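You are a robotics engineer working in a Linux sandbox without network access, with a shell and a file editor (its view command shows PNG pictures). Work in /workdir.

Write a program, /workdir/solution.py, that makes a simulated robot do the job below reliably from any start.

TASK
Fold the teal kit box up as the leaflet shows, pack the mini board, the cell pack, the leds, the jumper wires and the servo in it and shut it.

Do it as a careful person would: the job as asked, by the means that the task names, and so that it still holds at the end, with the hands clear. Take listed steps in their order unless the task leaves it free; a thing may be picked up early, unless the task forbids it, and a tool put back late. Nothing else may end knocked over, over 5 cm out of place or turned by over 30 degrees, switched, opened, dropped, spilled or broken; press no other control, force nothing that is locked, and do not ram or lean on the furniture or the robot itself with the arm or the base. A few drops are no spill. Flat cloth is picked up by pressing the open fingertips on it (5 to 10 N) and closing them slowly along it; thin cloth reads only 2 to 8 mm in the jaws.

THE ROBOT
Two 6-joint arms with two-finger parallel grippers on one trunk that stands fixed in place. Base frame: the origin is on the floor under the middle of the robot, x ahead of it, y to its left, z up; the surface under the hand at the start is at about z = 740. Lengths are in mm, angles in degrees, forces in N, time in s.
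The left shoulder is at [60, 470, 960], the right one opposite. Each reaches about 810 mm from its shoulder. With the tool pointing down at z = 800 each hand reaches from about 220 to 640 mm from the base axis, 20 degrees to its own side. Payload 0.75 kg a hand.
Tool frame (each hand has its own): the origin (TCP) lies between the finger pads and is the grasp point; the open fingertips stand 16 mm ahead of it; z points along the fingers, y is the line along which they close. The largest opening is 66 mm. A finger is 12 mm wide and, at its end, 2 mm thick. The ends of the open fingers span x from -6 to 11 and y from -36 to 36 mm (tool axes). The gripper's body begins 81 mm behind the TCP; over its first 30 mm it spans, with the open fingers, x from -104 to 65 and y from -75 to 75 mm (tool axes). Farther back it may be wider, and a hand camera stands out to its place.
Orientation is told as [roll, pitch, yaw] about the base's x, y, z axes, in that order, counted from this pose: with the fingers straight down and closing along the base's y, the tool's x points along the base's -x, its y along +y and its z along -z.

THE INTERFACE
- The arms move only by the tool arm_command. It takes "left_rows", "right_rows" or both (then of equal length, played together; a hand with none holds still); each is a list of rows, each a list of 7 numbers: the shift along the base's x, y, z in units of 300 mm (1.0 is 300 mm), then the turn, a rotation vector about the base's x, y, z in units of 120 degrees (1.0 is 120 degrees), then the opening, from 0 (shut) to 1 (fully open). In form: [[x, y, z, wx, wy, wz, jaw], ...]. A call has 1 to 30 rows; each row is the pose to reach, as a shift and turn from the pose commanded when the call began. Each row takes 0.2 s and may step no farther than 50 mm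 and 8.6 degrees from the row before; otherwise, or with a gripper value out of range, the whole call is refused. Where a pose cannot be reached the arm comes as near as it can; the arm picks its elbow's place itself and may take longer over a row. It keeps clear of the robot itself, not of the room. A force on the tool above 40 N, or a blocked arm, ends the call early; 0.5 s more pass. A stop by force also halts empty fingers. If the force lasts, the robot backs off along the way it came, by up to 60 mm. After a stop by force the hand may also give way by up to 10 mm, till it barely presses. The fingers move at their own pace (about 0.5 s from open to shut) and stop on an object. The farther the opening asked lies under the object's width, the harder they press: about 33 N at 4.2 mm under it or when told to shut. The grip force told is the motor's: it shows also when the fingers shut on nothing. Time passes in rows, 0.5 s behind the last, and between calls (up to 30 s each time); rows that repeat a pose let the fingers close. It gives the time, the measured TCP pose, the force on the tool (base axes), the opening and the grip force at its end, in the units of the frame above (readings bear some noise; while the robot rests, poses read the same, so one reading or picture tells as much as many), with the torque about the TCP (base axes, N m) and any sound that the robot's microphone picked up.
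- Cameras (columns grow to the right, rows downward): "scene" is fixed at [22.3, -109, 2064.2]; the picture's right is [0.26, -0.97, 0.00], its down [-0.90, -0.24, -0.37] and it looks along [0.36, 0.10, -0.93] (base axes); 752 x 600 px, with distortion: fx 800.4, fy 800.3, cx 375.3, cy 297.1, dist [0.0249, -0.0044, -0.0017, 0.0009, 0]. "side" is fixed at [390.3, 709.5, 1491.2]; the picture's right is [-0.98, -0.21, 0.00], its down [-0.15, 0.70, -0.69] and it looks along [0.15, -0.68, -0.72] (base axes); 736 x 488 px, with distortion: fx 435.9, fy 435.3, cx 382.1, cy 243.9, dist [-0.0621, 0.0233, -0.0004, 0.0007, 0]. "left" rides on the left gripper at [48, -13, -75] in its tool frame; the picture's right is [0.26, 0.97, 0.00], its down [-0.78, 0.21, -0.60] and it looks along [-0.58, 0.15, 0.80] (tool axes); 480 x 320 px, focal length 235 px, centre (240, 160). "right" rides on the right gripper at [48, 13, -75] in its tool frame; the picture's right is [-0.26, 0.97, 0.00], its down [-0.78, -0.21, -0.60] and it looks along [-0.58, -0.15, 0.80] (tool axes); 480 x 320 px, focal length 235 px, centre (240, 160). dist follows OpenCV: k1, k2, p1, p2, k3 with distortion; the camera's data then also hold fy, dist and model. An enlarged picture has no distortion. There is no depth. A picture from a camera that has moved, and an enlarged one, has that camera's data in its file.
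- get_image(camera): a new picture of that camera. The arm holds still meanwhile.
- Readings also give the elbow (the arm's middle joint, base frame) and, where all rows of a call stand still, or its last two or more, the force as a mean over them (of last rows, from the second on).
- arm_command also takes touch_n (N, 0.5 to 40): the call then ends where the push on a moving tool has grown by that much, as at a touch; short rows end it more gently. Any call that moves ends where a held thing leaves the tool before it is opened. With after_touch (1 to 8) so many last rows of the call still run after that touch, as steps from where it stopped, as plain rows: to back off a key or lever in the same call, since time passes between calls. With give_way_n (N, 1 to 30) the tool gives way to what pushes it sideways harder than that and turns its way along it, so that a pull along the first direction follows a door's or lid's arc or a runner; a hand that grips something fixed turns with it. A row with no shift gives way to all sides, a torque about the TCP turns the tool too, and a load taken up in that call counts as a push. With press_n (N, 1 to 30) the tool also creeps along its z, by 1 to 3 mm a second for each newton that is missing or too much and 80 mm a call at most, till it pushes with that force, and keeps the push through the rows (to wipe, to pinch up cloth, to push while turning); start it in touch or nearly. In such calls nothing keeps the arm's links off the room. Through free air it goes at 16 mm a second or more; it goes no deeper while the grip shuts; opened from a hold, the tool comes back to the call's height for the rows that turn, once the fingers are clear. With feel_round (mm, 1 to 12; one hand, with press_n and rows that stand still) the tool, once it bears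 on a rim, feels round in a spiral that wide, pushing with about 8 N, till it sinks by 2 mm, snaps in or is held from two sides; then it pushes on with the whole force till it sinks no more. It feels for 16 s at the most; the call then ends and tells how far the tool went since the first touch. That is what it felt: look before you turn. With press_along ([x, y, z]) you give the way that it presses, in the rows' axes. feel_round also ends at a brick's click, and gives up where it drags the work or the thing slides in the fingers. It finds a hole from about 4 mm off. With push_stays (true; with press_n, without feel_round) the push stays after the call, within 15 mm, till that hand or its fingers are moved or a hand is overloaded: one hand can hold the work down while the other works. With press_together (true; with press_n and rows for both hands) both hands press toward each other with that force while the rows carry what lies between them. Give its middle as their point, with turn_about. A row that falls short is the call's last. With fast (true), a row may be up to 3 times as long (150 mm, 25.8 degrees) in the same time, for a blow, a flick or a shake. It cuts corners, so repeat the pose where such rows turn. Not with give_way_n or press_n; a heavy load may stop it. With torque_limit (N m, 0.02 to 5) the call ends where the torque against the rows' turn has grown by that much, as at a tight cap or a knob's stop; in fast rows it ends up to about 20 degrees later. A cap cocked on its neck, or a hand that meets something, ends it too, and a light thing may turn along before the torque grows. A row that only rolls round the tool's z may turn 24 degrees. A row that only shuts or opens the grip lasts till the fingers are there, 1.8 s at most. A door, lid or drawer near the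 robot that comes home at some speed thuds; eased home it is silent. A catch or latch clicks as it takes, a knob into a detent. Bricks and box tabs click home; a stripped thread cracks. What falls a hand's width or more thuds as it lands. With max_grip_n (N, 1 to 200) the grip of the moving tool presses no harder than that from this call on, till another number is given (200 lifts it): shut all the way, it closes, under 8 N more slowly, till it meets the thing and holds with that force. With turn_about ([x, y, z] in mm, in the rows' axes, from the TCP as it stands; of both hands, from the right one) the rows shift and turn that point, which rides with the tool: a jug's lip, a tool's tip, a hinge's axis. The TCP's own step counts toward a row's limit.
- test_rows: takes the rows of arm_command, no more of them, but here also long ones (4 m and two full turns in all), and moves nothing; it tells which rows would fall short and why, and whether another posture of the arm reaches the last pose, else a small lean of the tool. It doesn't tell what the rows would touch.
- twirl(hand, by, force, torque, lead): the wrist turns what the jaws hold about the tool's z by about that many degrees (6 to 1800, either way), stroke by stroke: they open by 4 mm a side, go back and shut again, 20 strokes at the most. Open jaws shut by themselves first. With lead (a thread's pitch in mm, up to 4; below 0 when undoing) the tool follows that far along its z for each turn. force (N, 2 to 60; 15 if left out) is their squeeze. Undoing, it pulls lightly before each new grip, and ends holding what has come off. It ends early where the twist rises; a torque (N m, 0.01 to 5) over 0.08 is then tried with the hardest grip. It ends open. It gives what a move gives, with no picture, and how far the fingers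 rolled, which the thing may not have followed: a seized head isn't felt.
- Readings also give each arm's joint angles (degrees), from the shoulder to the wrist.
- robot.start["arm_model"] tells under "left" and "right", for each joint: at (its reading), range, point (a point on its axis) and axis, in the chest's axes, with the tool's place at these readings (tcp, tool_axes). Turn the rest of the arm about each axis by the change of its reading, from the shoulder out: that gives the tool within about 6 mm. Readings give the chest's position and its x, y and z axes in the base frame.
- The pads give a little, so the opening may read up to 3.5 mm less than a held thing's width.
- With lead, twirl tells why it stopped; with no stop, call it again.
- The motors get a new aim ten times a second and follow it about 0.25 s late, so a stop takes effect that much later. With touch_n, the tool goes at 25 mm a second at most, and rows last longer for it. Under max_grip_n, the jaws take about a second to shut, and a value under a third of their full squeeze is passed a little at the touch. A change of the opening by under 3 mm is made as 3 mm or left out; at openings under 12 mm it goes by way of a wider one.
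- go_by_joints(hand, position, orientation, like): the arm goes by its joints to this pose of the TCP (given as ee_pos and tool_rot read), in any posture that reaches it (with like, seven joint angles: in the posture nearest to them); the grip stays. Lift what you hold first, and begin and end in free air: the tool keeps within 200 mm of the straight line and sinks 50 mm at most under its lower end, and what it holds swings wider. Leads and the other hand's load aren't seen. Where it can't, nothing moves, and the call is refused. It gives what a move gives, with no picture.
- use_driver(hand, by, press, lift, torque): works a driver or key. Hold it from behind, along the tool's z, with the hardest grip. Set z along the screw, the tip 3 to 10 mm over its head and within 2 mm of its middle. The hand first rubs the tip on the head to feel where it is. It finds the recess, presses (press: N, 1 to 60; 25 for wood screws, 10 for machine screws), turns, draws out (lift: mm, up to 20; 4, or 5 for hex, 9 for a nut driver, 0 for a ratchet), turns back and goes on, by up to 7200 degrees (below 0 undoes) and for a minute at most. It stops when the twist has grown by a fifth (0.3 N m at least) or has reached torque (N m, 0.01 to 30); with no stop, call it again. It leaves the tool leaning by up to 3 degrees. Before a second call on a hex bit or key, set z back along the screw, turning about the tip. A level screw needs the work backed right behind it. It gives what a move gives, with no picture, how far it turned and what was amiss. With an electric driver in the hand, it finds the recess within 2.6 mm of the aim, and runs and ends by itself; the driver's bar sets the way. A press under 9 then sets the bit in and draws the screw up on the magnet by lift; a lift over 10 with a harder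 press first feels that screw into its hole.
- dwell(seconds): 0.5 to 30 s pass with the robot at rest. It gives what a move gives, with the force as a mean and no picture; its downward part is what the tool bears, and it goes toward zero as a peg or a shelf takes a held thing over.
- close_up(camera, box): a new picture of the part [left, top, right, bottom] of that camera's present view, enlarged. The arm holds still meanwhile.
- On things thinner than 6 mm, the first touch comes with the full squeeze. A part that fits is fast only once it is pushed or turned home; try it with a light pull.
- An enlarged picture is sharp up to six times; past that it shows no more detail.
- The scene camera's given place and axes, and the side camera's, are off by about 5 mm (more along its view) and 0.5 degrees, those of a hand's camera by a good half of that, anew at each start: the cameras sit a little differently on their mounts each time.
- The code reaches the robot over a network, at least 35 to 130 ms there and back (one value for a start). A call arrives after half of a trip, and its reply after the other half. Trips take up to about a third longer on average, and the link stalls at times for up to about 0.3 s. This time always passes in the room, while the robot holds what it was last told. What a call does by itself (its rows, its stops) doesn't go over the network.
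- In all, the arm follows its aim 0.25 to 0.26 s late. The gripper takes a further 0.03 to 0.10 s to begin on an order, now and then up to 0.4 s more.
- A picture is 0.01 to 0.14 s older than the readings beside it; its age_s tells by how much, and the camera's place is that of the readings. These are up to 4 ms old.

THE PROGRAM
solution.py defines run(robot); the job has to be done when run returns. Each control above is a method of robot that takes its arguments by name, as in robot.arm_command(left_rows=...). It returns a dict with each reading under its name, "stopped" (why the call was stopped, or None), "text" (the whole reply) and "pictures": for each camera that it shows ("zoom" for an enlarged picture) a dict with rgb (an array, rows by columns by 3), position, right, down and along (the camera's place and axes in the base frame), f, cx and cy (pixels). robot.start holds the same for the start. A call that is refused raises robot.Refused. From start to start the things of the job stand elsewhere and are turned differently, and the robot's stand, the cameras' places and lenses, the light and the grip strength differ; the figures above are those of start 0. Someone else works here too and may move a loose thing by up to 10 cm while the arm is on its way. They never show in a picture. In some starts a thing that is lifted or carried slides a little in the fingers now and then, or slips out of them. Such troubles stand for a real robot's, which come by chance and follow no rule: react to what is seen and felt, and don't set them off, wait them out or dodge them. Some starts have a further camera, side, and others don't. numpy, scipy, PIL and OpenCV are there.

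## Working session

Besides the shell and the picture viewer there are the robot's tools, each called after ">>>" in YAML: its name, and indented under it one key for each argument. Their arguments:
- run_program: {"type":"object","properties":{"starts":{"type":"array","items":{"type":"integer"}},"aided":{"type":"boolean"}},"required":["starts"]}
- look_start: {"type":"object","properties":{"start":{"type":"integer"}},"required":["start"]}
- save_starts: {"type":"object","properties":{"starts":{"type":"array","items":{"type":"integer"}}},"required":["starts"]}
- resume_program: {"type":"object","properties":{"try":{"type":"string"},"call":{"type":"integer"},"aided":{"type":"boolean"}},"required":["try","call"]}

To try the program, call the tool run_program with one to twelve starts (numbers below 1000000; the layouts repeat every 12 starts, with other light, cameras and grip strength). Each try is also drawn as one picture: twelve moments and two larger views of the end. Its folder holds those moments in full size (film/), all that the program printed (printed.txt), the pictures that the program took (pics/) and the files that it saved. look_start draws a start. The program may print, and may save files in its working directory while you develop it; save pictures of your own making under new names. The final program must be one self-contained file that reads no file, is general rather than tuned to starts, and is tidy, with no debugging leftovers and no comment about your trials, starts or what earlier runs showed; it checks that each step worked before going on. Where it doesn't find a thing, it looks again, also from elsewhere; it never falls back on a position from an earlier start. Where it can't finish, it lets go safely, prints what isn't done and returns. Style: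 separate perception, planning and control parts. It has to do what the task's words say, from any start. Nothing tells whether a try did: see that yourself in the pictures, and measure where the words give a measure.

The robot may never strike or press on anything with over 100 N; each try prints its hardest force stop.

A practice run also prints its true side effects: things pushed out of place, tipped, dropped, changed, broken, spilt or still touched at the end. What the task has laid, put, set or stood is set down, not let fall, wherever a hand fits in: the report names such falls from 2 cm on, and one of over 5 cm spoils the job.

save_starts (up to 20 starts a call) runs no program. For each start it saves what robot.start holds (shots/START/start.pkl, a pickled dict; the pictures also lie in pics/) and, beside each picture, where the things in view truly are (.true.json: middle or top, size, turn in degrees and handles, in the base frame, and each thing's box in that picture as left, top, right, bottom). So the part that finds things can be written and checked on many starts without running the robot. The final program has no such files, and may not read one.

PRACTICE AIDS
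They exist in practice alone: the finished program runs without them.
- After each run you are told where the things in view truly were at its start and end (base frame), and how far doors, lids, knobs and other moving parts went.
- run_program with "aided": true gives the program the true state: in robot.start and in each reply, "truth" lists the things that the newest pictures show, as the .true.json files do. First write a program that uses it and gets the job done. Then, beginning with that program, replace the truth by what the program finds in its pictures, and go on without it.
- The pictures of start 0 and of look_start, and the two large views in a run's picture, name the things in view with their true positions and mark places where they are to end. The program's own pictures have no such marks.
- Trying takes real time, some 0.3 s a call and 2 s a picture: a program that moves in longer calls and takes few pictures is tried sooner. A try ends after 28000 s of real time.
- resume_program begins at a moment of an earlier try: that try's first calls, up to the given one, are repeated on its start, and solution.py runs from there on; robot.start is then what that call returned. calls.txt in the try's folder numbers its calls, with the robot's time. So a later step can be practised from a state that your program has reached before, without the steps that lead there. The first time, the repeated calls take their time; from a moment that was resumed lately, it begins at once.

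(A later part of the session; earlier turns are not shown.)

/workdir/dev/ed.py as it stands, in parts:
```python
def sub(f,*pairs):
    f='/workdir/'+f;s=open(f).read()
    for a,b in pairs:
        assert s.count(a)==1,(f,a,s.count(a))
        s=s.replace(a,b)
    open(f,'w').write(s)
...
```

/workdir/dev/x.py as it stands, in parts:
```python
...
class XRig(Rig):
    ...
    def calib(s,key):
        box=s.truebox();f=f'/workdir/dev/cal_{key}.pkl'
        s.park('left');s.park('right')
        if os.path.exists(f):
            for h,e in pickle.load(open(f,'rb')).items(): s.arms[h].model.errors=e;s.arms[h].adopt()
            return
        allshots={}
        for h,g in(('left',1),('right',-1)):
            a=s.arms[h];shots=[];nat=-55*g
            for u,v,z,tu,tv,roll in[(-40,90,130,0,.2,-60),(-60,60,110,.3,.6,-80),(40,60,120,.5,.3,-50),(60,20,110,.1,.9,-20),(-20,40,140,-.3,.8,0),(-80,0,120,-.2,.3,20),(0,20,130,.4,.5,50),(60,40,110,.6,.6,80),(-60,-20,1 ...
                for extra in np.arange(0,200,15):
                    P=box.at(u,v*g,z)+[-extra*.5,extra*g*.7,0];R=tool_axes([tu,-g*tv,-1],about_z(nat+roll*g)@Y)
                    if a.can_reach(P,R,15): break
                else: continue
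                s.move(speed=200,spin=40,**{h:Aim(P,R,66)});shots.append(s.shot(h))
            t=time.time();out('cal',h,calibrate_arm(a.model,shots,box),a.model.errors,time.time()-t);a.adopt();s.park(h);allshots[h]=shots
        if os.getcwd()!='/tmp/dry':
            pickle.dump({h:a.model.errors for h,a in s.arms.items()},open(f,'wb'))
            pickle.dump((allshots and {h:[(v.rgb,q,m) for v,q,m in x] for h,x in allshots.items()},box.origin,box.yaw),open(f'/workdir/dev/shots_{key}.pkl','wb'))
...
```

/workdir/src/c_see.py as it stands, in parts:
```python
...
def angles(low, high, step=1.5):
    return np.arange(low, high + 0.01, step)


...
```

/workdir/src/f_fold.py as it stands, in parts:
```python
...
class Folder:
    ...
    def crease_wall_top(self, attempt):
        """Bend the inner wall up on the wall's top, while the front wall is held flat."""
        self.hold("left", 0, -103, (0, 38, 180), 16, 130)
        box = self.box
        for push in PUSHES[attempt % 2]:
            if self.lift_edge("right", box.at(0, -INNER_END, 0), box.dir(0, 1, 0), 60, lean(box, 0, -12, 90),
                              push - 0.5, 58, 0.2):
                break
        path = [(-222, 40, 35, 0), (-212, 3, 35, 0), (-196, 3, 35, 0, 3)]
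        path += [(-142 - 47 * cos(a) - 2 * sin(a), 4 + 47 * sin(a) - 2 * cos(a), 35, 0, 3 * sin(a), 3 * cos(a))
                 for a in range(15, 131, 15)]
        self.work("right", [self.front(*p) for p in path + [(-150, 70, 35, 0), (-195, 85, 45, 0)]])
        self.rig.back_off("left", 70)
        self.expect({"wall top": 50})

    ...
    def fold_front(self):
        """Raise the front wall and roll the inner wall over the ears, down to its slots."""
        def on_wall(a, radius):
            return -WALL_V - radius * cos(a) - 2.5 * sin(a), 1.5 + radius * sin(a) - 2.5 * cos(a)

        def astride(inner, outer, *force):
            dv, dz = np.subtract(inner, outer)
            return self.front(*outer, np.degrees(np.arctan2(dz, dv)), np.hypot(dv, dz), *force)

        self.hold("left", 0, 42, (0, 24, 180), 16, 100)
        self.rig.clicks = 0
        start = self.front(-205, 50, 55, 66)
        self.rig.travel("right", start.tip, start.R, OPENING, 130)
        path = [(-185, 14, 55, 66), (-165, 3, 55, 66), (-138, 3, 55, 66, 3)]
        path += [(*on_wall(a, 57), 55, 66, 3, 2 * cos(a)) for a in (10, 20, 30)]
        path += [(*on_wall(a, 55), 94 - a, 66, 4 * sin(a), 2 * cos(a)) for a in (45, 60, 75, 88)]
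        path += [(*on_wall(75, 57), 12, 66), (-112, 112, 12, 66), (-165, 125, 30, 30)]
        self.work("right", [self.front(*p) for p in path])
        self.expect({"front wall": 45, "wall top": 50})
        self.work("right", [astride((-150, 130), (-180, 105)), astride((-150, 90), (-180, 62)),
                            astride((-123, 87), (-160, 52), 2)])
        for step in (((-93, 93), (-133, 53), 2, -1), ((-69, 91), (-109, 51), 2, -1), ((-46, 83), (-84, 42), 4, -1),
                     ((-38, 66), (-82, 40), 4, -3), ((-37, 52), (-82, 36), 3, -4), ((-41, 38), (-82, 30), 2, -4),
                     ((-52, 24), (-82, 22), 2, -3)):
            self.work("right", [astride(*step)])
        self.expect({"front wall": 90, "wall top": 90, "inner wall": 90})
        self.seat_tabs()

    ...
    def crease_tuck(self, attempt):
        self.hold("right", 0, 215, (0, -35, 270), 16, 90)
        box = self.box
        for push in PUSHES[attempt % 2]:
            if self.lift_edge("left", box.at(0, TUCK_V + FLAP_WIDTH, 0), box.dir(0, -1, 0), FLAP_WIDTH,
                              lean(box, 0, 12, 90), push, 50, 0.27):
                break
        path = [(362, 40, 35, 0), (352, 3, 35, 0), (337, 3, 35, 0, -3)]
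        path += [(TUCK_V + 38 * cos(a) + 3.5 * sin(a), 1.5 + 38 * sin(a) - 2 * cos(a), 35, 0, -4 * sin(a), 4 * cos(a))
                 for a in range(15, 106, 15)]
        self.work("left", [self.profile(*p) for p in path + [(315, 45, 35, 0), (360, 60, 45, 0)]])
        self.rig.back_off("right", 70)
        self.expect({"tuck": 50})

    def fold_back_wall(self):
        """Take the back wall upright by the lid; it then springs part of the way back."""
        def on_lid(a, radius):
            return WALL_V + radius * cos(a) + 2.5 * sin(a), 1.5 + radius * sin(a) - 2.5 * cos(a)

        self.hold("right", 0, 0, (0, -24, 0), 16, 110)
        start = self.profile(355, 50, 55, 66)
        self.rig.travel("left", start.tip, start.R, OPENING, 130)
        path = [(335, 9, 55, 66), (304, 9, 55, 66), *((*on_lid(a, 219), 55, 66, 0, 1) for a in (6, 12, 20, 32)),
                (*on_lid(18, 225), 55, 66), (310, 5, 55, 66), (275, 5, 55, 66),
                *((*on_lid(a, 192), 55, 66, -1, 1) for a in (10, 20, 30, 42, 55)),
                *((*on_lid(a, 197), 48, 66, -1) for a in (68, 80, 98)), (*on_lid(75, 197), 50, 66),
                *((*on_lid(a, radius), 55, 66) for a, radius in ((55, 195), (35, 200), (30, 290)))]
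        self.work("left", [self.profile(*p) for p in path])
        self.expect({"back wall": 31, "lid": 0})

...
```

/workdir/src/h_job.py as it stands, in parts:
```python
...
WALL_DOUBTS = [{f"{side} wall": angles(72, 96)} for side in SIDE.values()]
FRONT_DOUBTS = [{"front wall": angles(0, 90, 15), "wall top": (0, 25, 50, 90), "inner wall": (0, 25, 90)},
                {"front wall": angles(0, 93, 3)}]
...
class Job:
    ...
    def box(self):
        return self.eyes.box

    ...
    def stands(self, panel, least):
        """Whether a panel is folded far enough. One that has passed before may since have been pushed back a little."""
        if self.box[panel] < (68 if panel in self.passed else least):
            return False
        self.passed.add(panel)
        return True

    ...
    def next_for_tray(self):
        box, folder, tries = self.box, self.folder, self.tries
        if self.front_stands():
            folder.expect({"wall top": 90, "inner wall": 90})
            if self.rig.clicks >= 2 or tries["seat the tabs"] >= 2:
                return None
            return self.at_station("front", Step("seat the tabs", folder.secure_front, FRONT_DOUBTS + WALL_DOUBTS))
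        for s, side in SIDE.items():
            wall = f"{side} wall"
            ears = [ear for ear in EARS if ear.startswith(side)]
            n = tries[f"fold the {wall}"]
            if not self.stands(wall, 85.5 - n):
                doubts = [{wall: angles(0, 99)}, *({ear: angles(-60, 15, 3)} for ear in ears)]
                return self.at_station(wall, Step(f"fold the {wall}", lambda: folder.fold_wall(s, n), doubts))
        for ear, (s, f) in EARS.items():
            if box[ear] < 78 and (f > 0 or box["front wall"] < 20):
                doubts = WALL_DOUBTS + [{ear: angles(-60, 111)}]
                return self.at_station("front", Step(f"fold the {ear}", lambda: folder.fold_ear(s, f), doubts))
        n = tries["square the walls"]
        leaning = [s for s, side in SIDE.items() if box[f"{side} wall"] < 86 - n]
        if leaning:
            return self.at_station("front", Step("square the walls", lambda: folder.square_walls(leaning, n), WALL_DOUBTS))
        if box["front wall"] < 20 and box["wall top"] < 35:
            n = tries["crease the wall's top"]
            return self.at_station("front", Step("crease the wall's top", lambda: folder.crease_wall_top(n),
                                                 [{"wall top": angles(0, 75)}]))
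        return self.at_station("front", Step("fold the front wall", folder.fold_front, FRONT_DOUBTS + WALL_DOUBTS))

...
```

```bash
cd /workdir && cat src/c_see.py
```

```text
# ======================================================================== perception

WOOD_COLOUR = np.float32([0.57, 0.45, 0.325])


class View:
    """A picture with its camera."""

    def __init__(self, picture):
        self.rgb = picture["rgb"]
        self.place = np.array(picture["position"], float)
        self.axes = Rotation.from_matrix(np.array([picture[k] for k in ("right", "down", "along")]).T).as_matrix()
        self.given = self.place, self.axes
        self.focal = np.array([picture["f"], picture.get("fy", picture["f"])], float)
        self.centre = np.array([picture["cx"], picture["cy"]], float)
        self.dist = np.array(picture.get("dist", [0] * 5), float)
        smooth = cv2.GaussianBlur(self.rgb.astype(np.float32), (0, 0), 0.7)
        self.hue, self.saturation, self.value = cv2.split(cv2.cvtColor(smooth / 255, cv2.COLOR_RGB2HSV))
        wood = smooth[self.coloured((15, 48), (0.22, 0.7))]
        if len(wood) > 0.05 * self.hue.size:
            balanced = smooth * (WOOD_COLOUR / np.median(wood, 0))
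            self.hue, self.saturation, self.value = cv2.split(cv2.cvtColor(balanced, cv2.COLOR_RGB2HSV))
        self.teal_level = smooth @ np.float32([-2, 1, 1])
        self.teal = self.teal_level / (smooth.sum(-1) + 30)
        self.card = np.clip((self.teal - 0.03) / 0.2, 0, 1)

    def correct(self, pivot, errors):
        """Tilt the camera about a point (two angles) and lift it."""
        R = turn([errors[0], errors[1], 0])
        self.place = pivot + R @ (self.given[0] - pivot) + errors[2] * Z
        self.axes = R @ self.given[1]

    def depth(self, points):
        return (np.asarray(points, float) - self.place) @ self.axes[:, 2]

    def scale(self, point):
        """Pixels per millimetre at a point."""
        return self.focal[0] / self.depth(point)

    def project(self, points):
        d = (np.asarray(points, float) - self.place) @ self.axes
        z = np.maximum(d[..., 2], 1e-3)
        x, y, k = d[..., 0] / z, d[..., 1] / z, self.dist
        r = np.minimum(x * x + y * y, 2.5)
        g = 1 + r * (k[0] + r * (k[1] + r * k[4]))
        return np.stack([x * g + 2 * k[2] * x * y + k[3] * (r + 2 * x * x),
                         y * g + k[2] * (r + 2 * y * y) + 2 * k[3] * x * y], -1) * self.focal + self.centre

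    def rays(self, pixels):
        flat = (np.asarray(pixels, float).reshape(-1, 2) - self.centre) / self.focal
        if self.dist.any():
            flat = cv2.undistortPoints(flat[:, None], np.eye(3), self.dist)[:, 0]
        return np.c_[flat, np.ones(len(flat))] @ self.axes.T

    def on_level(self, pixels, z):
        """Where the pixels' rays meet a level plane."""
        rays = self.rays(pixels)
        return self.place + rays * ((z - self.place[2]) / rays[:, 2:])

    def across(self, points, along):
        """The pixels of points on an edge, and the edge's unit normals in the picture."""
        at = self.project(points)
        tangent = self.project(points + along) - at
        return at, np.c_[tangent[:, 1], -tangent[:, 0]] / (np.linalg.norm(tangent, axis=1)[:, None] + 1e-9)

    def coloured(self, hue, saturation):
        middle, half = (hue[0] + hue[1]) / 2, (hue[1] - hue[0]) / 2
        return ((np.abs(wrap(self.hue - middle)) <= half) & (self.value > 0.08)
                & (self.saturation >= saturation[0]) & (self.saturation <= saturation[1]))

    def wood(self):
        return self.coloured((18, 43), (0.22, 0.64))

    def glare(self):
        """What is much brighter than the wood around it."""
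        wood = self.wood().astype(np.float32)
        width = (int(150 * self.focal[0] * max(-self.axes[2, 2], 0.5) / max(self.place[2] - TABLE, 60)),) * 2
        around = (cv2.blur(self.value * wood, width) + 0.02 * WOOD_COLOUR[0]) / (cv2.blur(wood, width) + 0.02)
        return (self.value > 1.22 * around) & (self.teal < 0.08)

    def hide(self, balls):
        """Mark as unknown what is grey within these balls (middle, radius): the robot's arms."""
        near = np.zeros(self.card.shape, np.uint8)
        for middle, radius in balls:
            if self.depth(middle) > radius:
                cv2.circle(near, np.clip(self.project(middle), -9999, 9999).astype(int).tolist(),
                           int(radius * self.scale(middle)), 1, -1)
        width = 3 + 2 * int(2 * self.scale(TABLE * Z + 400 * X))
        grey = cv2.morphologyEx(near & (np.abs(self.teal) < 0.14), cv2.MORPH_OPEN, np.ones((width, width)))
        self.card[cv2.dilate(grey, np.ones((width, width))) > 0] = np.nan


def sample(image, pixels):
    pixels = np.clip(pixels, -9999, 9999).astype(np.float32)
    return cv2.remap(image, pixels[..., 0], pixels[..., 1], cv2.INTER_LINEAR,
                     borderMode=cv2.BORDER_CONSTANT, borderValue=(np.nan,) * 4)


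def robust_fit(residuals, x, spread, scale, rounds=2):
    """Gauss-Newton with outliers weighed down and a prior of the given spread about zero."""
    prior = 1 / np.asarray(spread, float) ** 2
    for _ in range(rounds):
        r = residuals(x)
        J = np.array([(residuals(x + 1e-3 * e) - r) / 1e-3 for e in np.eye(len(x))]).T
        w = 1 / (1 + (r / scale) ** 2) / max(1.0, scale) ** 2
        x = x - np.linalg.solve(J.T @ (J * w[:, None]) + np.diag(prior), J.T @ (w * r) + prior * x)
    return x, residuals(x)


class Plan:
    """A top view of the table in square cells: rows along x, columns along y."""

    CELL = 4.0
    CORNER = np.array([60.0, -680.0])
    SHAPE = (220, 370)
    POINTS = np.concatenate([CORNER + CELL * np.stack(np.indices(SHAPE), -1), np.full(SHAPE + (1,), TABLE)], -1)

    @classmethod
    def cells(cls, points):
        return (np.asarray(points)[..., :2] - cls.CORNER) / cls.CELL

    @classmethod
    def read(cls, grid, points):
        i = np.clip(np.round(cls.cells(points)).astype(int), 0, np.array(cls.SHAPE) - 1)
        return grid[i[..., 0], i[..., 1]]

    @classmethod
    def covered(cls, hulls):
        """The cells under the convex hulls of these sets of points."""
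        grid = np.zeros(cls.SHAPE, np.uint8)
        for points in hulls:
            corners = np.round(cls.cells(points)[:, ::-1] * 16).astype(np.int32)
            cv2.fillConvexPoly(grid, cv2.convexHull(corners), 1, shift=4)
        return grid > 0

    @classmethod
    def seen(cls, view, image):
        return np.nan_to_num(sample(image.astype(np.float32), view.project(cls.POINTS)))

    @classmethod
    def distance(cls, grid):
        """For each cell, how far it is to the nearest marked one."""
        return cv2.distanceTransform((~grid).astype(np.uint8), cv2.DIST_L2, 5) * cls.CELL


def cast(origin, rays, placings, depth=None, printed=None):
    """For each ray: how far it gets, and whether it ends on printed card (not on a cut edge or the table)."""
    depth = np.full(len(rays), np.inf) if depth is None else depth.copy()
    printed = np.zeros(len(rays), bool) if printed is None else printed.copy()
    for name, (R, t) in placings.items():
        panel = PANELS[name]
        gaps = panel.offsets - panel.normals @ R.T @ (origin - t)
        slopes = panel.normals @ R.T @ rays.T + 1e-12
        reach = gaps[:, None] / slopes
        entries = np.where(slopes < 0, reach, -np.inf)
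        entry = entries.max(0)
        hit = np.flatnonzero((entry < np.where(slopes > 0, reach, np.inf).min(0)) & (entry < depth))
        depth[hit], printed[hit] = entry[hit], panel.printed[entries[:, hit].argmax(0)]
    return depth, printed


RIMS = {name: panel.rim() for name, panel in PANELS.items()}


def rim_points(box):
    return np.vstack([RIMS[name][0] @ R.T + t for name, (R, t) in box.placings().items()])


def match_edges(view, box, reach):
    """Slide the expected look of each piece of edge across the picture, by up to reach mm.

    Gives the indices of the rim points found, their pixels, the search directions and how many were expected.
    """
    placings, step, half = box.placings(), 0.5 * view.scale(box.origin), 8
    along = np.vstack([np.cross(Z, RIMS[name][1]) @ R.T for name, (R, _) in placings.items()])
    at, normal = view.across(rim_points(box), along)

    def lines(i, n):
        return at[i, None] + normal[i, None] * step * np.arange(-n, n + 1)[None, :, None]

    expected = cast(view.place, view.rays(lines(slice(None), half)), placings)[1].reshape(len(at), -1).astype(np.float32)
    i = np.flatnonzero((expected.sum(1) >= 4) & (expected[:, 3:-3].sum(1) <= 2 * half - 8)
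                       & np.isfinite(sample(view.card, lines(slice(None), half))).all(1))
    if not len(i):
        return i, at[i], normal[i], 0
    n = int(reach * 2)
    seen = np.lib.stride_tricks.sliding_window_view(sample(view.card, lines(i, half + n)), 2 * half + 1, 1)
    wanted = cv2.GaussianBlur(expected[i], (5, 1), 1.0, borderType=cv2.BORDER_REPLICATE)
    cost = np.nan_to_num(((seen - wanted[:, None]) ** 2).sum(2), nan=2 * half)
    best = cost.argmin(1)
    k = np.flatnonzero((cost.min(1) < 1.6) & (best > 0) & (best < 2 * n))
    a, b, c = (cost[k, best[k] + j] for j in (-1, 0, 1))
    offset = step * (best[k] - n + 0.5 * (a - c) / (a - 2 * b + c + 1e-6))
    return i[k], at[i[k]] + normal[i[k]] * offset[:, None], normal[i[k]], len(i)


def fit_box(view, box, spreads, reaches, pivot=None):
    """Fit the box's place, the folds named in spreads and, given a pivot, the camera's errors to its edges.

    Gives the box, the share of its edges that agree, and the camera's errors.
    """
    def guess(x):
        if pivot is not None:
            view.correct(pivot, x[-3:])
        return box.put(box.moved(*x[:3])).folded({name: box[name] + d for name, d in zip(spreads, x[3:])})

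    def residuals(x):
        return ((view.project(rim_points(guess(x))[i]) - pixels) * normals).sum(1) / view.scale(box.origin)

    spread = [20, 20, 10, *spreads.values()] + [0.2, 0.2, 5] * (pivot is not None)
    x = np.zeros(len(spread))
    for reach in reaches:
        i, pixels, normals, expected = match_edges(view, guess(x), reach)
        if len(i) < 25:
            return box, 0.0, np.zeros(3)
        x, misses = robust_fit(residuals, x, spread, max(0.4, reach / 5))
    return guess(x), (np.abs(misses) < 1.2).sum() / expected, x[-3:]


def search_box(view, box, turns):
    """The place at which the box's silhouette, turned by one of these angles, best covers what is teal."""
    seen = Plan.seen(view, np.nan_to_num(view.card, nan=0.5) - 0.5)
    spectrum = np.fft.rfft2(seen, (512, 512))
    found = []
    for angle in turns:
        trial = box.put(box.moved(0, 0, angle))
        shadow = Plan.covered(view.on_level(view.project(h), TABLE) for h in trial.hulls().values())
        score = np.fft.irfft2(spectrum * np.fft.rfft2(shadow, (512, 512)).conj())
        shift = wrap(np.array(np.unravel_index(score.argmax(), score.shape)), 512) * Plan.CELL
        found.append((score.max() - 0.2 * shadow.sum(), *(box.origin[:2] + shift), wrap(trial.yaw)))
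    return box.put(Frame(*max(found)[1:]))


def choose_folds(view, box, doubt):
    """The box with that combination of the doubtful folds (panel: angles) which looks most like the picture."""
    options = [box.folded(dict(zip(doubt, angles))) for angles in itertools.product(*doubt.values())]
    moving = {n for name in doubt for n in carried_by(name)}
    corners = view.project(np.vstack([h for option in options for n, h in option.hulls().items() if n in moving]))
    low, high = corners.min(0) - 5, corners.max(0) + 5
    pixels = low + (high - low) * np.random.default_rng(0).random((120, 120, 2))
    seen = sample(view.card, pixels).ravel()
    rays, seen = view.rays(pixels)[np.isfinite(seen)], seen[np.isfinite(seen)]
    rest = cast(view.place, rays, {n: p for n, p in box.placings().items() if n not in moving})

    def mismatch(option):
        placings = {n: p for n, p in option.placings().items() if n in moving}
        return np.abs(cast(view.place, rays, placings, *rest)[1] - seen).sum()

    return min(options, key=mismatch)


def fit_packet(view, rough, outline):
    """Fit a packet's silhouette to an outline in the picture; gives the mean miss in mm and the packet."""
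    ways = np.array([[cos(a), sin(a)] for a in range(0, 360, 10)]).T
    extent, scale = (outline @ ways).max(0), view.scale(rough.origin)

    def residuals(d):
        return ((view.project(rough.put(rough.moved(*d[:3])).points()) @ ways).max(0) + d[3] - extent) / scale

    d, misses = robust_fit(residuals, np.zeros(4), [15, 15, 20, 0.4], 2.0, rounds=4)
    return np.sqrt(np.mean(misses ** 2)), rough.put(rough.moved(*d[:3]))


def outlines(mask):
    """The outlines of the mask's solid, roughly convex patches."""
    mask = cv2.morphologyEx(mask.astype(np.uint8), cv2.MORPH_CLOSE, np.ones((3, 3)))
    contours = cv2.findContours(mask, cv2.RETR_EXTERNAL, cv2.CHAIN_APPROX_SIMPLE)[0]
    mask = cv2.morphologyEx(cv2.drawContours(mask, contours, -1, 1, -1), cv2.MORPH_OPEN, np.ones((3, 3)))
    for contour in cv2.findContours(mask, cv2.RETR_EXTERNAL, cv2.CHAIN_APPROX_SIMPLE)[0]:
        outline = cv2.convexHull(contour)[:, 0].astype(np.float32)
        if len(outline) >= 4 and cv2.contourArea(contour) > 0.6 * cv2.contourArea(outline):
            yield outline


def as_packet(view, name, outline):
    """The ways in which an outline could be this packet, lying flat or else on a side, each with its miss."""
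    size = PACKETS[name].size
    (x, y), sides, angle = cv2.minAreaRect(view.on_level(outline, TABLE + 12)[:, :2].astype(np.float32))
    if max(sides) > 30 and 0.4 < np.prod(sides) / size[:2].prod() < 2.5:
        for order, doubt in (([0, 1, 2], 0), ([0, 2, 1], 1.2), ([1, 2, 0], 1.4)):
            for yaw in (angle, angle + 90):
                miss, packet = fit_packet(view, Packet(name, x, y, yaw, size[order]), outline)
                yield miss + doubt, packet


def find_packets(view):
    """The packets in a picture, by name. Glare may bleach a packet's top, so that only its size tells it."""
    glare, found = view.glare(), []
    for name, kind in PACKETS.items():
        plain = view.coloured(kind.hue, kind.saturation) & (view.value > kind.value)
        paled = glare & view.coloured(np.add(kind.hue, (-6, 6)), (0, kind.saturation[1]))
        for mask, doubt in ((plain, 0), (plain | paled, 0.2), (plain | glare, 0.9)):
            found += [(miss + doubt, p) for outline in outlines(mask) for miss, p in as_packet(view, name, outline)]
    packets = {}
    for miss, packet in sorted(found, key=lambda f: f[0]):
        if miss < 2.6 and all(np.linalg.norm(packet.origin - p.origin) > 20 for p in packets.values()):
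            packets.setdefault(packet.name, packet)
    return packets


class Table:
    """The table top and the other things on it, as one picture shows them."""

    def __init__(self, view, own):
        """own: the hulls of the job's things, which are not counted as other things."""
        wood = Plan.seen(view, view.wood()) > 0.5
        _, labels, stats, _ = cv2.connectedComponentsWithStats(
            cv2.morphologyEx(wood.astype(np.uint8), cv2.MORPH_OPEN, np.ones((3, 3))))
        large = 1 + np.flatnonzero(stats[1:, cv2.CC_STAT_AREA] > 300)
        self.top = Plan.covered([Plan.POINTS[np.isin(labels, large)]])
        self.inside, self.outside = Plan.distance(~self.top), Plan.distance(self.top)
        shadows = Plan.covered(view.on_level(view.project(h), TABLE) for h in own)
        other = (self.inside > 10) & ~wood & (Plan.distance(shadows) > 7)
        other = cv2.morphologyEx(other.astype(np.uint8), cv2.MORPH_OPEN, np.ones((2, 2)))
        _, labels, stats, _ = cv2.connectedComponentsWithStats(other)
        self.other = other > 0
        self.tall = self.other & (stats[:, cv2.CC_STAT_AREA] > 600)[labels]


def find_rim(view, points, outward, reach):
    """Search up to reach pixels to either side of each point for a step from teal to bare table.

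    Gives the indices of the points found, their pixels and the search directions.
    """
    at, normal = view.across(points, np.cross(Z, outward))
    normal *= np.sign(((view.project(points + outward) - at) * normal).sum(1))[:, None]
    steps = np.arange(-reach - 4, reach + 4.1, 0.5)
    line = at[:, None] + normal[:, None] * steps[None, :, None]
    teal, level = sample(view.teal, line), sample(view.teal_level, line)
    on_rim = (teal[:, :-16] > 0.2) & (teal[:, 16:] < -0.12)
    score = np.nan_to_num(np.where(on_rim, level[:, 6:-10] - level[:, 10:-6], 0))
    best = score.argmax(1)
    i = np.flatnonzero((score.max(1) > 15) & (best > 0) & (best < score.shape[1] - 1) & (view.depth(points) > 20))
    a, b, c = (score[i, best[i] + k] for k in (-1, 0, 1))
    offset = steps[8:-8][best[i]] + 0.25 * (a - c) / (a - 2 * b + c - 1e-6)
    return i, at[i] + normal[i] * offset[:, None], normal[i]


def blank_rim(box):
    """Points on the upper rim of the flat blank, with their outward normals."""
    points, normals = (np.vstack([rim[k] for rim in RIMS.values()]) for k in (0, 1))
    free = [not any(panel.covers(p[:2]) for panel in PANELS.values()) for p in points + 4 * normals]
    return box.at(points[free] + CARD / 2 * Z), box.dir(normals[free])


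def calibrate_arm(model, shots, touches=()):
    """Fit an arm's errors to hand pictures (view, joints, mount, box) of the flat blank, and touches (joints, z).

    Gives the number of rim points that agree, and the median miss in pixels.
    """
    rims = [blank_rim(box) for *_, box in shots]

    def place(errors):
        for view, q, mount, _ in shots:
            view.place, view.axes = model.camera(q, mount, errors)

    def residuals(errors):
        place(errors)
        seen = [((shot[0].project(points[i]) - pixel) * normal).sum(1)
                for shot, (points, _), (i, pixel, normal) in zip(shots, rims, found)]
        return np.concatenate(seen + [np.full(20, model.tip(q, errors)[0][2] - z) for q, z in touches])

    for reach in (45, 35, 24, 14, 8, 5, 4):
        place(model.errors)
        found = [find_rim(shot[0], *rim, reach) for shot, rim in zip(shots, rims)]
        model.errors, misses = robust_fit(residuals, model.errors, model.SPREAD / 2, max(0.7, reach / 6))
    return int((np.abs(misses) < 1.5).sum()), np.median(np.r_[np.abs(misses), 9])


def angles(low, high, step=1.5):
    return np.arange(low, high + 0.01, step)


class Eyes:
    """Keeps track of the box, the packets and the table by the scene camera."""

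    def __init__(self, rig):
        self.rig = rig
        self.overview = View(rig.robot.start["pictures"]["scene"])
        self.pivot, self.errors = np.array([400, 0, TABLE]), np.zeros(3)
        self.box = None
        self.packets = {}
        self.packed = {}
        self.table = None

    def view(self, points=None, margin=40):
        """A new picture: the whole scene, or these points enlarged."""
        if points is None:
            picture = self.rig.call("get_image", camera="scene")["pictures"]["scene"]
        else:
            pixels, pad = self.overview.project(points), margin * self.overview.scale(points[0])
            size = np.array(self.overview.card.shape[::-1])
            part = np.r_[np.clip(pixels.min(0) - pad, 0, size - 60), np.clip(pixels.max(0) + pad, 60, size)]
            picture = self.rig.call("close_up", camera="scene", box=part.astype(int).tolist())["pictures"]["zoom"]
        view = View(picture)
        view.correct(self.pivot, self.errors)
        view.hide(self.rig.bulk())
        return view

    def find_blank(self):
        """Find the flat blank anywhere on the table, and true the camera on its known outline."""
        for _ in range(3):
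            view = self.view()
            box = search_box(view, Box(*self.pivot[:2], 0), range(-180, 180, 6))
            box = search_box(view, box, range(-4, 5))
            box, agreement, errors = fit_box(self.view(box.points()), box, {}, (12, 6, 3, 2), self.pivot)
            if agreement > 0.5:
                self.box, self.errors = box, errors
                return
        raise Trouble("the teal blank is not to be seen")

    def look(self, *doubts):
        """Find the box anew. Each doubt (panel: angles) names folds that may have changed."""
        box = self.box
        for _ in range(4):
            widest = [box.folded({name: min(a, key=abs) for d in doubts for name, a in d.items()}), box]
            view = self.view(np.vstack([b.points() for b in widest]))
            tries = [fit_box(view, b, {}, (10, 5, 2.5)) for b in (box, search_box(view, box, range(-6, 7, 3)))]
            seen = max(tries, key=lambda t: t[1])[0]
            for doubt in doubts:
                seen = choose_folds(view, seen, doubt)
            spreads = {name: 0.4 for name, fold in seen.folds.items() if fold}
            spreads |= {name: 1.5 for doubt in doubts for name in doubt}
            seen, agreement, _ = fit_box(view, seen, spreads, (5, 2.5, 2))
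            if agreement > 0.35 and np.linalg.norm(seen.origin - box.origin) < 35:
                self.box = seen
                return seen
            box = search_box(self.view(), box, range(-45, 46, 3))
        raise Trouble("the box does not look as it should")

    def see_unmoved(self, mm=9, degrees=4):
        before = self.box
        if not self.look().is_near(before, mm, degrees):
            raise Trouble("the box has moved")

    def survey(self):
        """Find the packets and map the table. Packets that were put into the box go along with it."""
        whole = self.view()
        seen = find_packets(whole)
        places = [p.origin for p in seen.values()]
        if len(seen | self.packed) < len(PACKETS) or not places:
            places += [[x, y, TABLE] for x in (260, 700) for y in (-450, 0)]
        seen |= find_packets(self.view(np.array(places), 70))
        carried = {name: packet.put(packet.carried(box, self.box)) for name, (packet, box) in self.packed.items()}
        self.packets = seen | {name: p for name, p in carried.items() if seen.get(name, p).is_near(p, 30, 181)}
        self.table = Table(whole, [*self.box.hulls().values(), *(p.points() for p in self.packets.values())])

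    def packet_near(self, packet):
        """Look for a packet with the right hand's camera, and else with the scene camera around its last place."""
        return (find_packets(self.rig.hand_view("right")[0]).get(packet.name)
                or find_packets(self.view([packet.origin], 150)).get(packet.name))
```

```bash
cd /workdir && cat dev/log.py dev/brief.sh dev/last.sh dev/ed.py dev/load.py
```

```text
"""development wrapper: logs moves and looks against the truth, keeps state for resuming"""
import glob,pickle,json,time,os,sys,traceback
for _f in sorted(glob.glob('/workdir/src/[a-y]*.py')): exec(compile(open(_f).read(),_f,'exec'))
np.set_printoptions(precision=1,suppress=True,linewidth=200)
NAMES={'left side':'near wall','right side':'far wall','left front ear':'near front ear','right front ear':'far front ear','left back ear':'near back ear','right back ear':'far back ear','left lid wing':'near wing','right lid wing':'far wing','lid flap':'tuck'}
SH={'near wall':'NW','far wall':'FAR','near front ear':'nfe','far front ear':'ffe','near back ear':'nbe','far back ear':'fbe','front wall':'FW','wall top':'WT','inner wall':'IW','back wall':'BW','lid':'LID','near wing':'nwg','far wing':'fwg','tuck':'TK'}
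class S: n=0;T={};said={};job=None;kept={};extra='';off=None;t0=time.time();ts=0
def out(*a):
    with open('log.txt','a') as f: print(*a,file=f)
def print(*a,_p=print,**k):
    _p(*a,**k)
    if not k: out('!!',*a)
def note(r):
    S.ts=r.get('time_s',S.ts)
    for t in r.get('truth',[]): S.T[t['name']]=t
def truefolds(): return {NAMES.get(n[13:],n[13:]):t['now'] for n,t in S.T.items() if 'now' in t and n.startswith('teal')}
def state():
    o='';b=S.T.get('teal kit box')
    if b:
        p=np.r_[b['centre'],b['yaw'],b['tilt']]
        if 'box' not in S.said or np.abs(p-S.said['box']).max()>1.9: S.said['box']=p;o+='box(%.0f,%.0f,%.0f y%.0f t%.0f) '%tuple(p-[0,0,741,0,0])
    for n,v in truefolds().items():
        if abs(v-S.said.get(n,0))>1.4: S.said[n]=v;o+=f'{SH[n]}={v:.0f} '
    return o
_call=Rig.call
def call(s,control,**k):
    S.n+=1;r=_call(s,control,**k);note(r)
    if r.get('stopped'): S.extra+=' STOP:'+r['stopped'][:60]
    if r.get('heard'): S.extra+=' heard:'+str(r['heard'])
    return r
Rig.call=call
def where():
    f=[x for x in traceback.extract_stack() if 'src/' in x.filename and 'control' not in x.filename and x.name not in('work','move','see_unmoved','hold')]
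    return f'{f[-1].name}:{f[-1].lineno}' if f else ''
_move=Rig.move
def move(s,**k):
    try: _move(s,**k)
    finally:
        B=S.job.box or Frame(0,0,0);f=lambda v,k=0:','.join(f'{x:.{k}f}' for x in v);o=f'  {S.n} {where()}'
        for h in HANDS:
            if h in k and (not(isinstance(k[h],list) and k[h][-1].tip is None) or len([x for x in HANDS if x in k])==1):
                a=s.arms[h];o+=f" {h[0].upper()} {f(B.local(a.tip))} e {f((a.tip-a.aim.tip)@B.R)} F {f(a.force@B.R)}"+(f" w{a.width}" if a.width>a.aim.jaw+1 else '')
        out(o,'|',state()+S.extra);S.extra=''
Rig.move=move
_fit=fit_box
def fit_box(*a,**k):
    r=_fit(*a,**k);S.share=r[1];return r
_look=Eyes.look
def look(s,*doubts):
    b=_look(s,*doubts);t=S.T.get('teal kit box');o=''
    if t:
        d=np.r_[b.origin[:2]-t['centre'][:2],b.yaw-t['yaw']]
        if S.off is None: S.off=d
        o=f'err {d-S.off}'
    T=truefolds();names=[n for d in doubts for n in d]
    out(f"{'' if doubts else '  '}{S.n} look {b.origin[:2]} {b.yaw:.1f} q{S.share:.2f} {o}",' '.join(f"{SH[n]}={b[n]:.0f}"+(f"({T[n]:.0f})" if n in T and abs(T[n]-b[n])>1.5 else '') for n in SH if n in names or n in T and abs(T[n]-b[n])>4))
    return b
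Eyes.look=look
_cal=calibrate_arm
def calibrate_arm(model,shots,touches=()):
    t=time.time();pickle.dump([(cv2.imencode('.png',v.rgb)[1],q,m,(*b.origin[:2],b.yaw)) for v,q,m,b in shots],open(f'shots_{model.chain.sign}.pkl','wb'))
    dz=[round(model.tip(q)[0][2]-z,1) for q,z in touches];r=_cal(model,shots,touches);touches and out('cal dz',*dz,len(shots),r[0],round(r[1],2),model.errors,round(time.time()-t));return r
_pn=Eyes.packet_near
def packet_near(s,q):
    n=S.n;p=_pn(s,q);out('  hand sees' if S.n==n+1 else '!! scene sees',q.name,p and (p.origin-q.origin)[:2],p and round(wrap(p.yaw-q.yaw,180)),p and p.size)
    return p
Eyes.packet_near=packet_near
_take=Job.take
def take(s,step):
    e=s.eyes;S.kept[S.n]=dict(arms={h:(a.model.errors,) for h,a in s.rig.arms.items()},box=(*e.box.origin[:2],e.box.yaw,e.box.folds),errors=e.errors,stations={k:(*f.origin[:2],f.yaw) for k,f in s.stations.items()},tries=dict(s.tries),todo=len(s.to_do),heard=s.rig.clicks,packed={n:((*p.origin[:2],p.yaw,p.size),(*b.origin[:2],b.yaw)) for n,(p,b) in e.packed.items()},off=S.off,scene=S.scene)
    pickle.dump(S.kept,open('kept.pkl','wb'))
    out(f'== {S.n} {step.name} (sim {S.ts:.0f} real {time.time()-S.t0:.0f})')
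    if S.stop and S.stop in step.name: raise Trouble('stop asked')
    _take(s,step)
Job.take=take
def dev(run_no=None,call=0,stop=None):
    def go(robot):
        S.stop=stop;S.kept={};S.T={};S.said={};S.off=None;S.n=0;S.t0=time.time();note(robot.start);K=None
        if run_no:
            S.kept={k:v for k,v in pickle.load(open(glob.glob(f'/workdir/runs/{run_no}*/kept.pkl')[0],'rb')).items() if k<=call};K=S.kept[call]
            robot.start.setdefault('pictures',{})['scene']=K['scene']
            if 'left_ee_pos' not in robot.start: robot.start.update(robot.dwell(seconds=.5));robot.start['pictures']={'scene':K['scene']};call_=1
            else: call_=0
        S.scene={k:(np.zeros_like(v) if k=='rgb' else v) for k,v in robot.start['pictures']['scene'].items()}
        S.job=job=Job(robot)
        try:
            if K:
                S.n=call+call_;S.off=K['off'];e=job.eyes;e.box=Box(*K['box']);e.errors=K['errors'];job.stations={k:Frame(*v) for k,v in K['stations'].items()}
                job.tries.update(K['tries']);job.passed={n for n in PANELS if e.box[n]>68 and any('ear' in k for k in K['tries'])};job.to_do=job.to_do[-K['todo']:];job.rig.clicks=K['heard'] if isinstance(K['heard'],int) else K['heard'].count('click');job.stations.setdefault('near wing',job.stations['lid']);e.packed={n:(Packet(n,*p),Frame(*b)) for n,(p,b) in K.get('packed',{}).items()}
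                for h,a in job.rig.arms.items(): a.model.errors=K['arms'][h][0];job.rig.jump(h,PARKING[h],DOWN)
                e.survey();job.table=e.table
            else: job.prepare();out('stations',[(round(f.origin[0]),round(f.origin[1])) for k,f in job.stations.items()],'cam',job.eyes.errors,'off',S.off,'found',len(job.eyes.packets),'edge',[Plan.POINTS[job.table.top[:,int(Plan.cells(np.array([0,y]))[1])].argmax(),0,0] for y in (-50,80)])
            job.work();out('DONE',S.n,f'sim {S.ts:.0f} real {time.time()-S.t0:.0f}',{SH[k]:round(v) for k,v in truefolds().items()})
        except Exception as e: out('ERR',repr(e),' < '.join(f'{x.name}:{x.lineno}' for x in traceback.extract_tb(e.__traceback__)[::-1]))
    return go
# one short paragraph per run: steps taken more than once, troubles, end state
for R in $(ls -d /workdir/runs/${1:-$(ls /workdir/runs | tail -1 | cut -c1-3)}*); do echo "# $(basename $R) $(grep '^==' $R/log.txt | sed -E 's/^== [0-9]+ //; s/ \(sim.*//' | sort | uniq -c | awk '$1>1{$1=$1"x"; printf "%s; ",$0}')"
grep -E '^(!!|ERR|DONE)' $R/log.txt | sed "s/[{}']//g; s/: /=/g" | cut -c1-200 | uniq -c | sed 's/^ *1 //'; done
# usage: sh dev/last.sh [run glob] [all]  -> step-level lines; with 'all' every move
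for R in $(ls -d /workdir/runs/${1:-$(ls /workdir/runs | tail -1 | cut -c1-3)}*); do echo "# $R"; if [ -n "$2" ]; then cat $R/log.txt; else grep -v '^  ' $R/log.txt; fi | sed 's/  */ /g;s/\[ /[/g;s/ \]/]/g'; done
def sub(f,*pairs):
    f='/workdir/'+f;s=open(f).read()
    for a,b in pairs:
        assert s.count(a)==1,(f,a,s.count(a))
        s=s.replace(a,b)
    open(f,'w').write(s)
def between(f,a,b,new):
    f='/workdir/'+f;s=open(f).read();i=s.index(a);j=s.index(b,i) if b else len(s)
    open(f,'w').write(s[:i]+new+s[j:])
import glob,pickle,json,time,os,sys
for _f in sorted(glob.glob('/workdir/src/[a-y]*.py')): exec(compile(open(_f).read(),_f,'exec'))
np.set_printoptions(precision=1,suppress=True,linewidth=200)
def pic(f):
    j=json.load(open(f[:-4]+'.json'));j['rgb']=cv2.imread(f)[...,::-1].copy();return j
def overlay(view,box,k=1):
    im=view.rgb.copy();im[np.isnan(view.card)]//=3
    px=np.stack(np.meshgrid(np.arange(im.shape[1]),np.arange(im.shape[0])),-1)
    m=cast(view.place,view.rays(px),box.placings())[1].reshape(im.shape[:2]).astype(np.uint8)
    im[cv2.morphologyEx(m,cv2.MORPH_GRADIENT,np.ones((2,2)))>0]=(255,0,255);return im
```

```bash
cd /workdir && cp -r src src_051 && cat > /tmp/e1.py <<'E'
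import sys; sys.path.insert(0,'/workdir/dev')
from ed import *
sub('src/f_fold.py',
 ("(-212, 3, 35, 0), (-196, 3, 35, 0, 3)]","(-212, 4.5, 35, 0), (-196, 4.5, 35, 0, 3)]"),
 ("(-165, 3, 55, 66), (-138, 3, 55, 66, 3)]","(-165, 6, 55, 66), (-138, 6, 55, 66, 3)]"),
 ("(352, 3, 35, 0), (337, 3, 35, 0, -3)]","(352, 4.5, 35, 0), (337, 4.5, 35, 0, -3)]"),
 ("(310, 5, 55, 66), (275, 5, 55, 66)","(310, 6.5, 55, 66), (275, 6.5, 55, 66)"),
)
sub('src/h_job.py',
 ('"wall top": (0, 25, 50, 90), "inner wall": (0, 25, 90)}','"wall top": (50, 90), "inner wall": (0, 30, 60, 90)}'),
 ('[{"wall top": angles(0, 75)}]','[{"wall top": angles(0, 75), "inner wall": (0,)}]'),
 ('if box["front wall"] < 20 and box["wall top"] < 35:','if box["front wall"] < 20 and not self.stands("wall top", 35):'),
 ('(68 if panel in self.passed else least)','(min(least, 68) - 10 if panel in self.passed else least)'),
)
E
python3 /tmp/e1.py; grep -n "min(least" src/h_job.py; for s in 135 136 139 143; do echo "# $s"; grep -n -A8 -m1 "== .* fold the front wall" runs/051_start$s/log.txt | cut -c1-200; done
```

```text
127:        if self.box[panel] < (min(least, 68) - 10 if panel in self.passed else least):
# 135
268:== 315 fold the front wall (sim 476 real 342)
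269-  316 press:24 L -3,43,99 e -3,1,-1 F -5,5,0 | 
270-  317 look [389.7 -12.1] 1.0 q0.66 err [0.4 0.3 0.1] 
271-  318 press:28 L -1,43,13 e -1,1,-3 F 0,1,2 | 
272-  319 press:29 L -0,42,4 e -0,0,0 F -3,5,26 | 
273-  320 look [390.3 -13.3] 1.0 q0.69 err [-0.   0.1  0.1] 
274-  321 fold_front:297 R -2,-186,75 e -2,0,-2 F -1,-2,2 | 
275-  322 fold_front:302 R 3,-131,30 e 0,0,0 F 1,5,-0 |  STOP:stopped in row 9 (right hand): the force on the tool passed 
276-!! fold the front wall: stopped in row 9 (right hand): the force on the tool passed its limit at 40 N (the readings are from after the stop); the commanded pose is now the measured one
# 136
289:== 339 fold the front wall (sim 538 real 376)
290-  340 press:24 L -2,42,96 e -2,0,-4 F -4,5,0 | 
291-  341 look [389.2  23. ] 2.4 q0.95 err [ 0.5 -0.7 -0.4] 
292-  342 press:28 L -2,42,14 e -2,-0,-2 F 1,-0,2 | 
293-  343 press:29 L -2,42,3 e -2,-0,-1 F -3,4,26 | box(388,12,0 y2 t0) 
294-  344 look [389.8  21.9] 2.3 q0.95 err [ 1.1 -0.8 -0.5] 
295-  345 fold_front:297 R -4,-186,73 e -4,0,-4 F -5,-1,2 | 
296-  346 fold_front:302 R 10,-145,31 e 0,0,0 F 2,2,-1 |  STOP:stopped in row 8 (right hand): the force on the tool passed 
297-!! fold the front wall: stopped in row 8 (right hand): the force on the tool passed its limit at 40 N (the readings are from after the stop); the commanded pose is now the measured one
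# 139
262:== 308 fold the front wall (sim 480 real 339)
263-  309 press:24 L -0,43,96 e -0,1,-4 F -4,4,2 | 
264-  310 look [391.8  25.1] 3.9 q0.67 err [-0.6  0.2 -0.4] 
265-  311 press:28 L -2,43,14 e -2,1,-2 F 0,0,2 | 
266-  312 press:29 L -2,42,4 e -2,0,1 F -3,6,27 | 
267-  313 look [392.9  23.3] 3.9 q0.65 err [-0.4 -0.6 -0.4] 
268-  314 fold_front:297 R -4,-188,75 e -4,-1,-2 F -4,-2,2 | 
269-  315 fold_front:302 R 1,-121,34 e 0,0,0 F -0,0,1 | FW=2  STOP:stopped in row 9 (left hand): the force on the tool passed i
270-!! fold the front wall: stopped in row 9 (left hand): the force on the tool passed its limit at 40 N (the readings are from after the stop); the commanded pose is now the measured one
# 143
285:== 335 fold the front wall (sim 527 real 361)
286-  336 press:24 L -1,44,97 e -1,2,-3 F -4,5,1 | 
287-  337 look [387.1  17.3] 3.1 q0.94 err [-0.2  1.2  0.7] 
288-  338 press:28 L -2,42,14 e -2,0,-2 F 1,-0,2 | 
289-  339 press:29 L -1,42,5 e -1,0,1 F -4,7,27 | box(391,16,0 y3 t0) 
290-  340 look [388.2  15.9] 3.2 q0.95 err [-1.   0.8  0.7] 
291-  341 fold_front:297 R -4,-186,74 e -4,0,-3 F -4,-1,2 | 
292-  342 fold_front:302 R 8,-137,31 e 0,0,0 F 3,3,-0 |  STOP:stopped in row 8 (right hand): the force on the tool passed 
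293-!! fold the front wall: stopped in row 8 (right hand): the force on the tool passed its limit at 40 N (the readings are from after the stop); the commanded pose is now the measured one
```

```bash
cd /workdir && python3 - <<'E'
import sys; sys.path.insert(0,'/workdir/dev')
from ed import *
sub('src/h_job.py',('(min(least, 68) - 10 if panel','(min(least, 68) if panel'))
E
python3 dev/dry.py 14 2>&1 | tail -5
```

```text
nwg spare 40 []
fwg spare 18 []
TK spare 59 []
BW spare 57 []
shut spare 40 []
```

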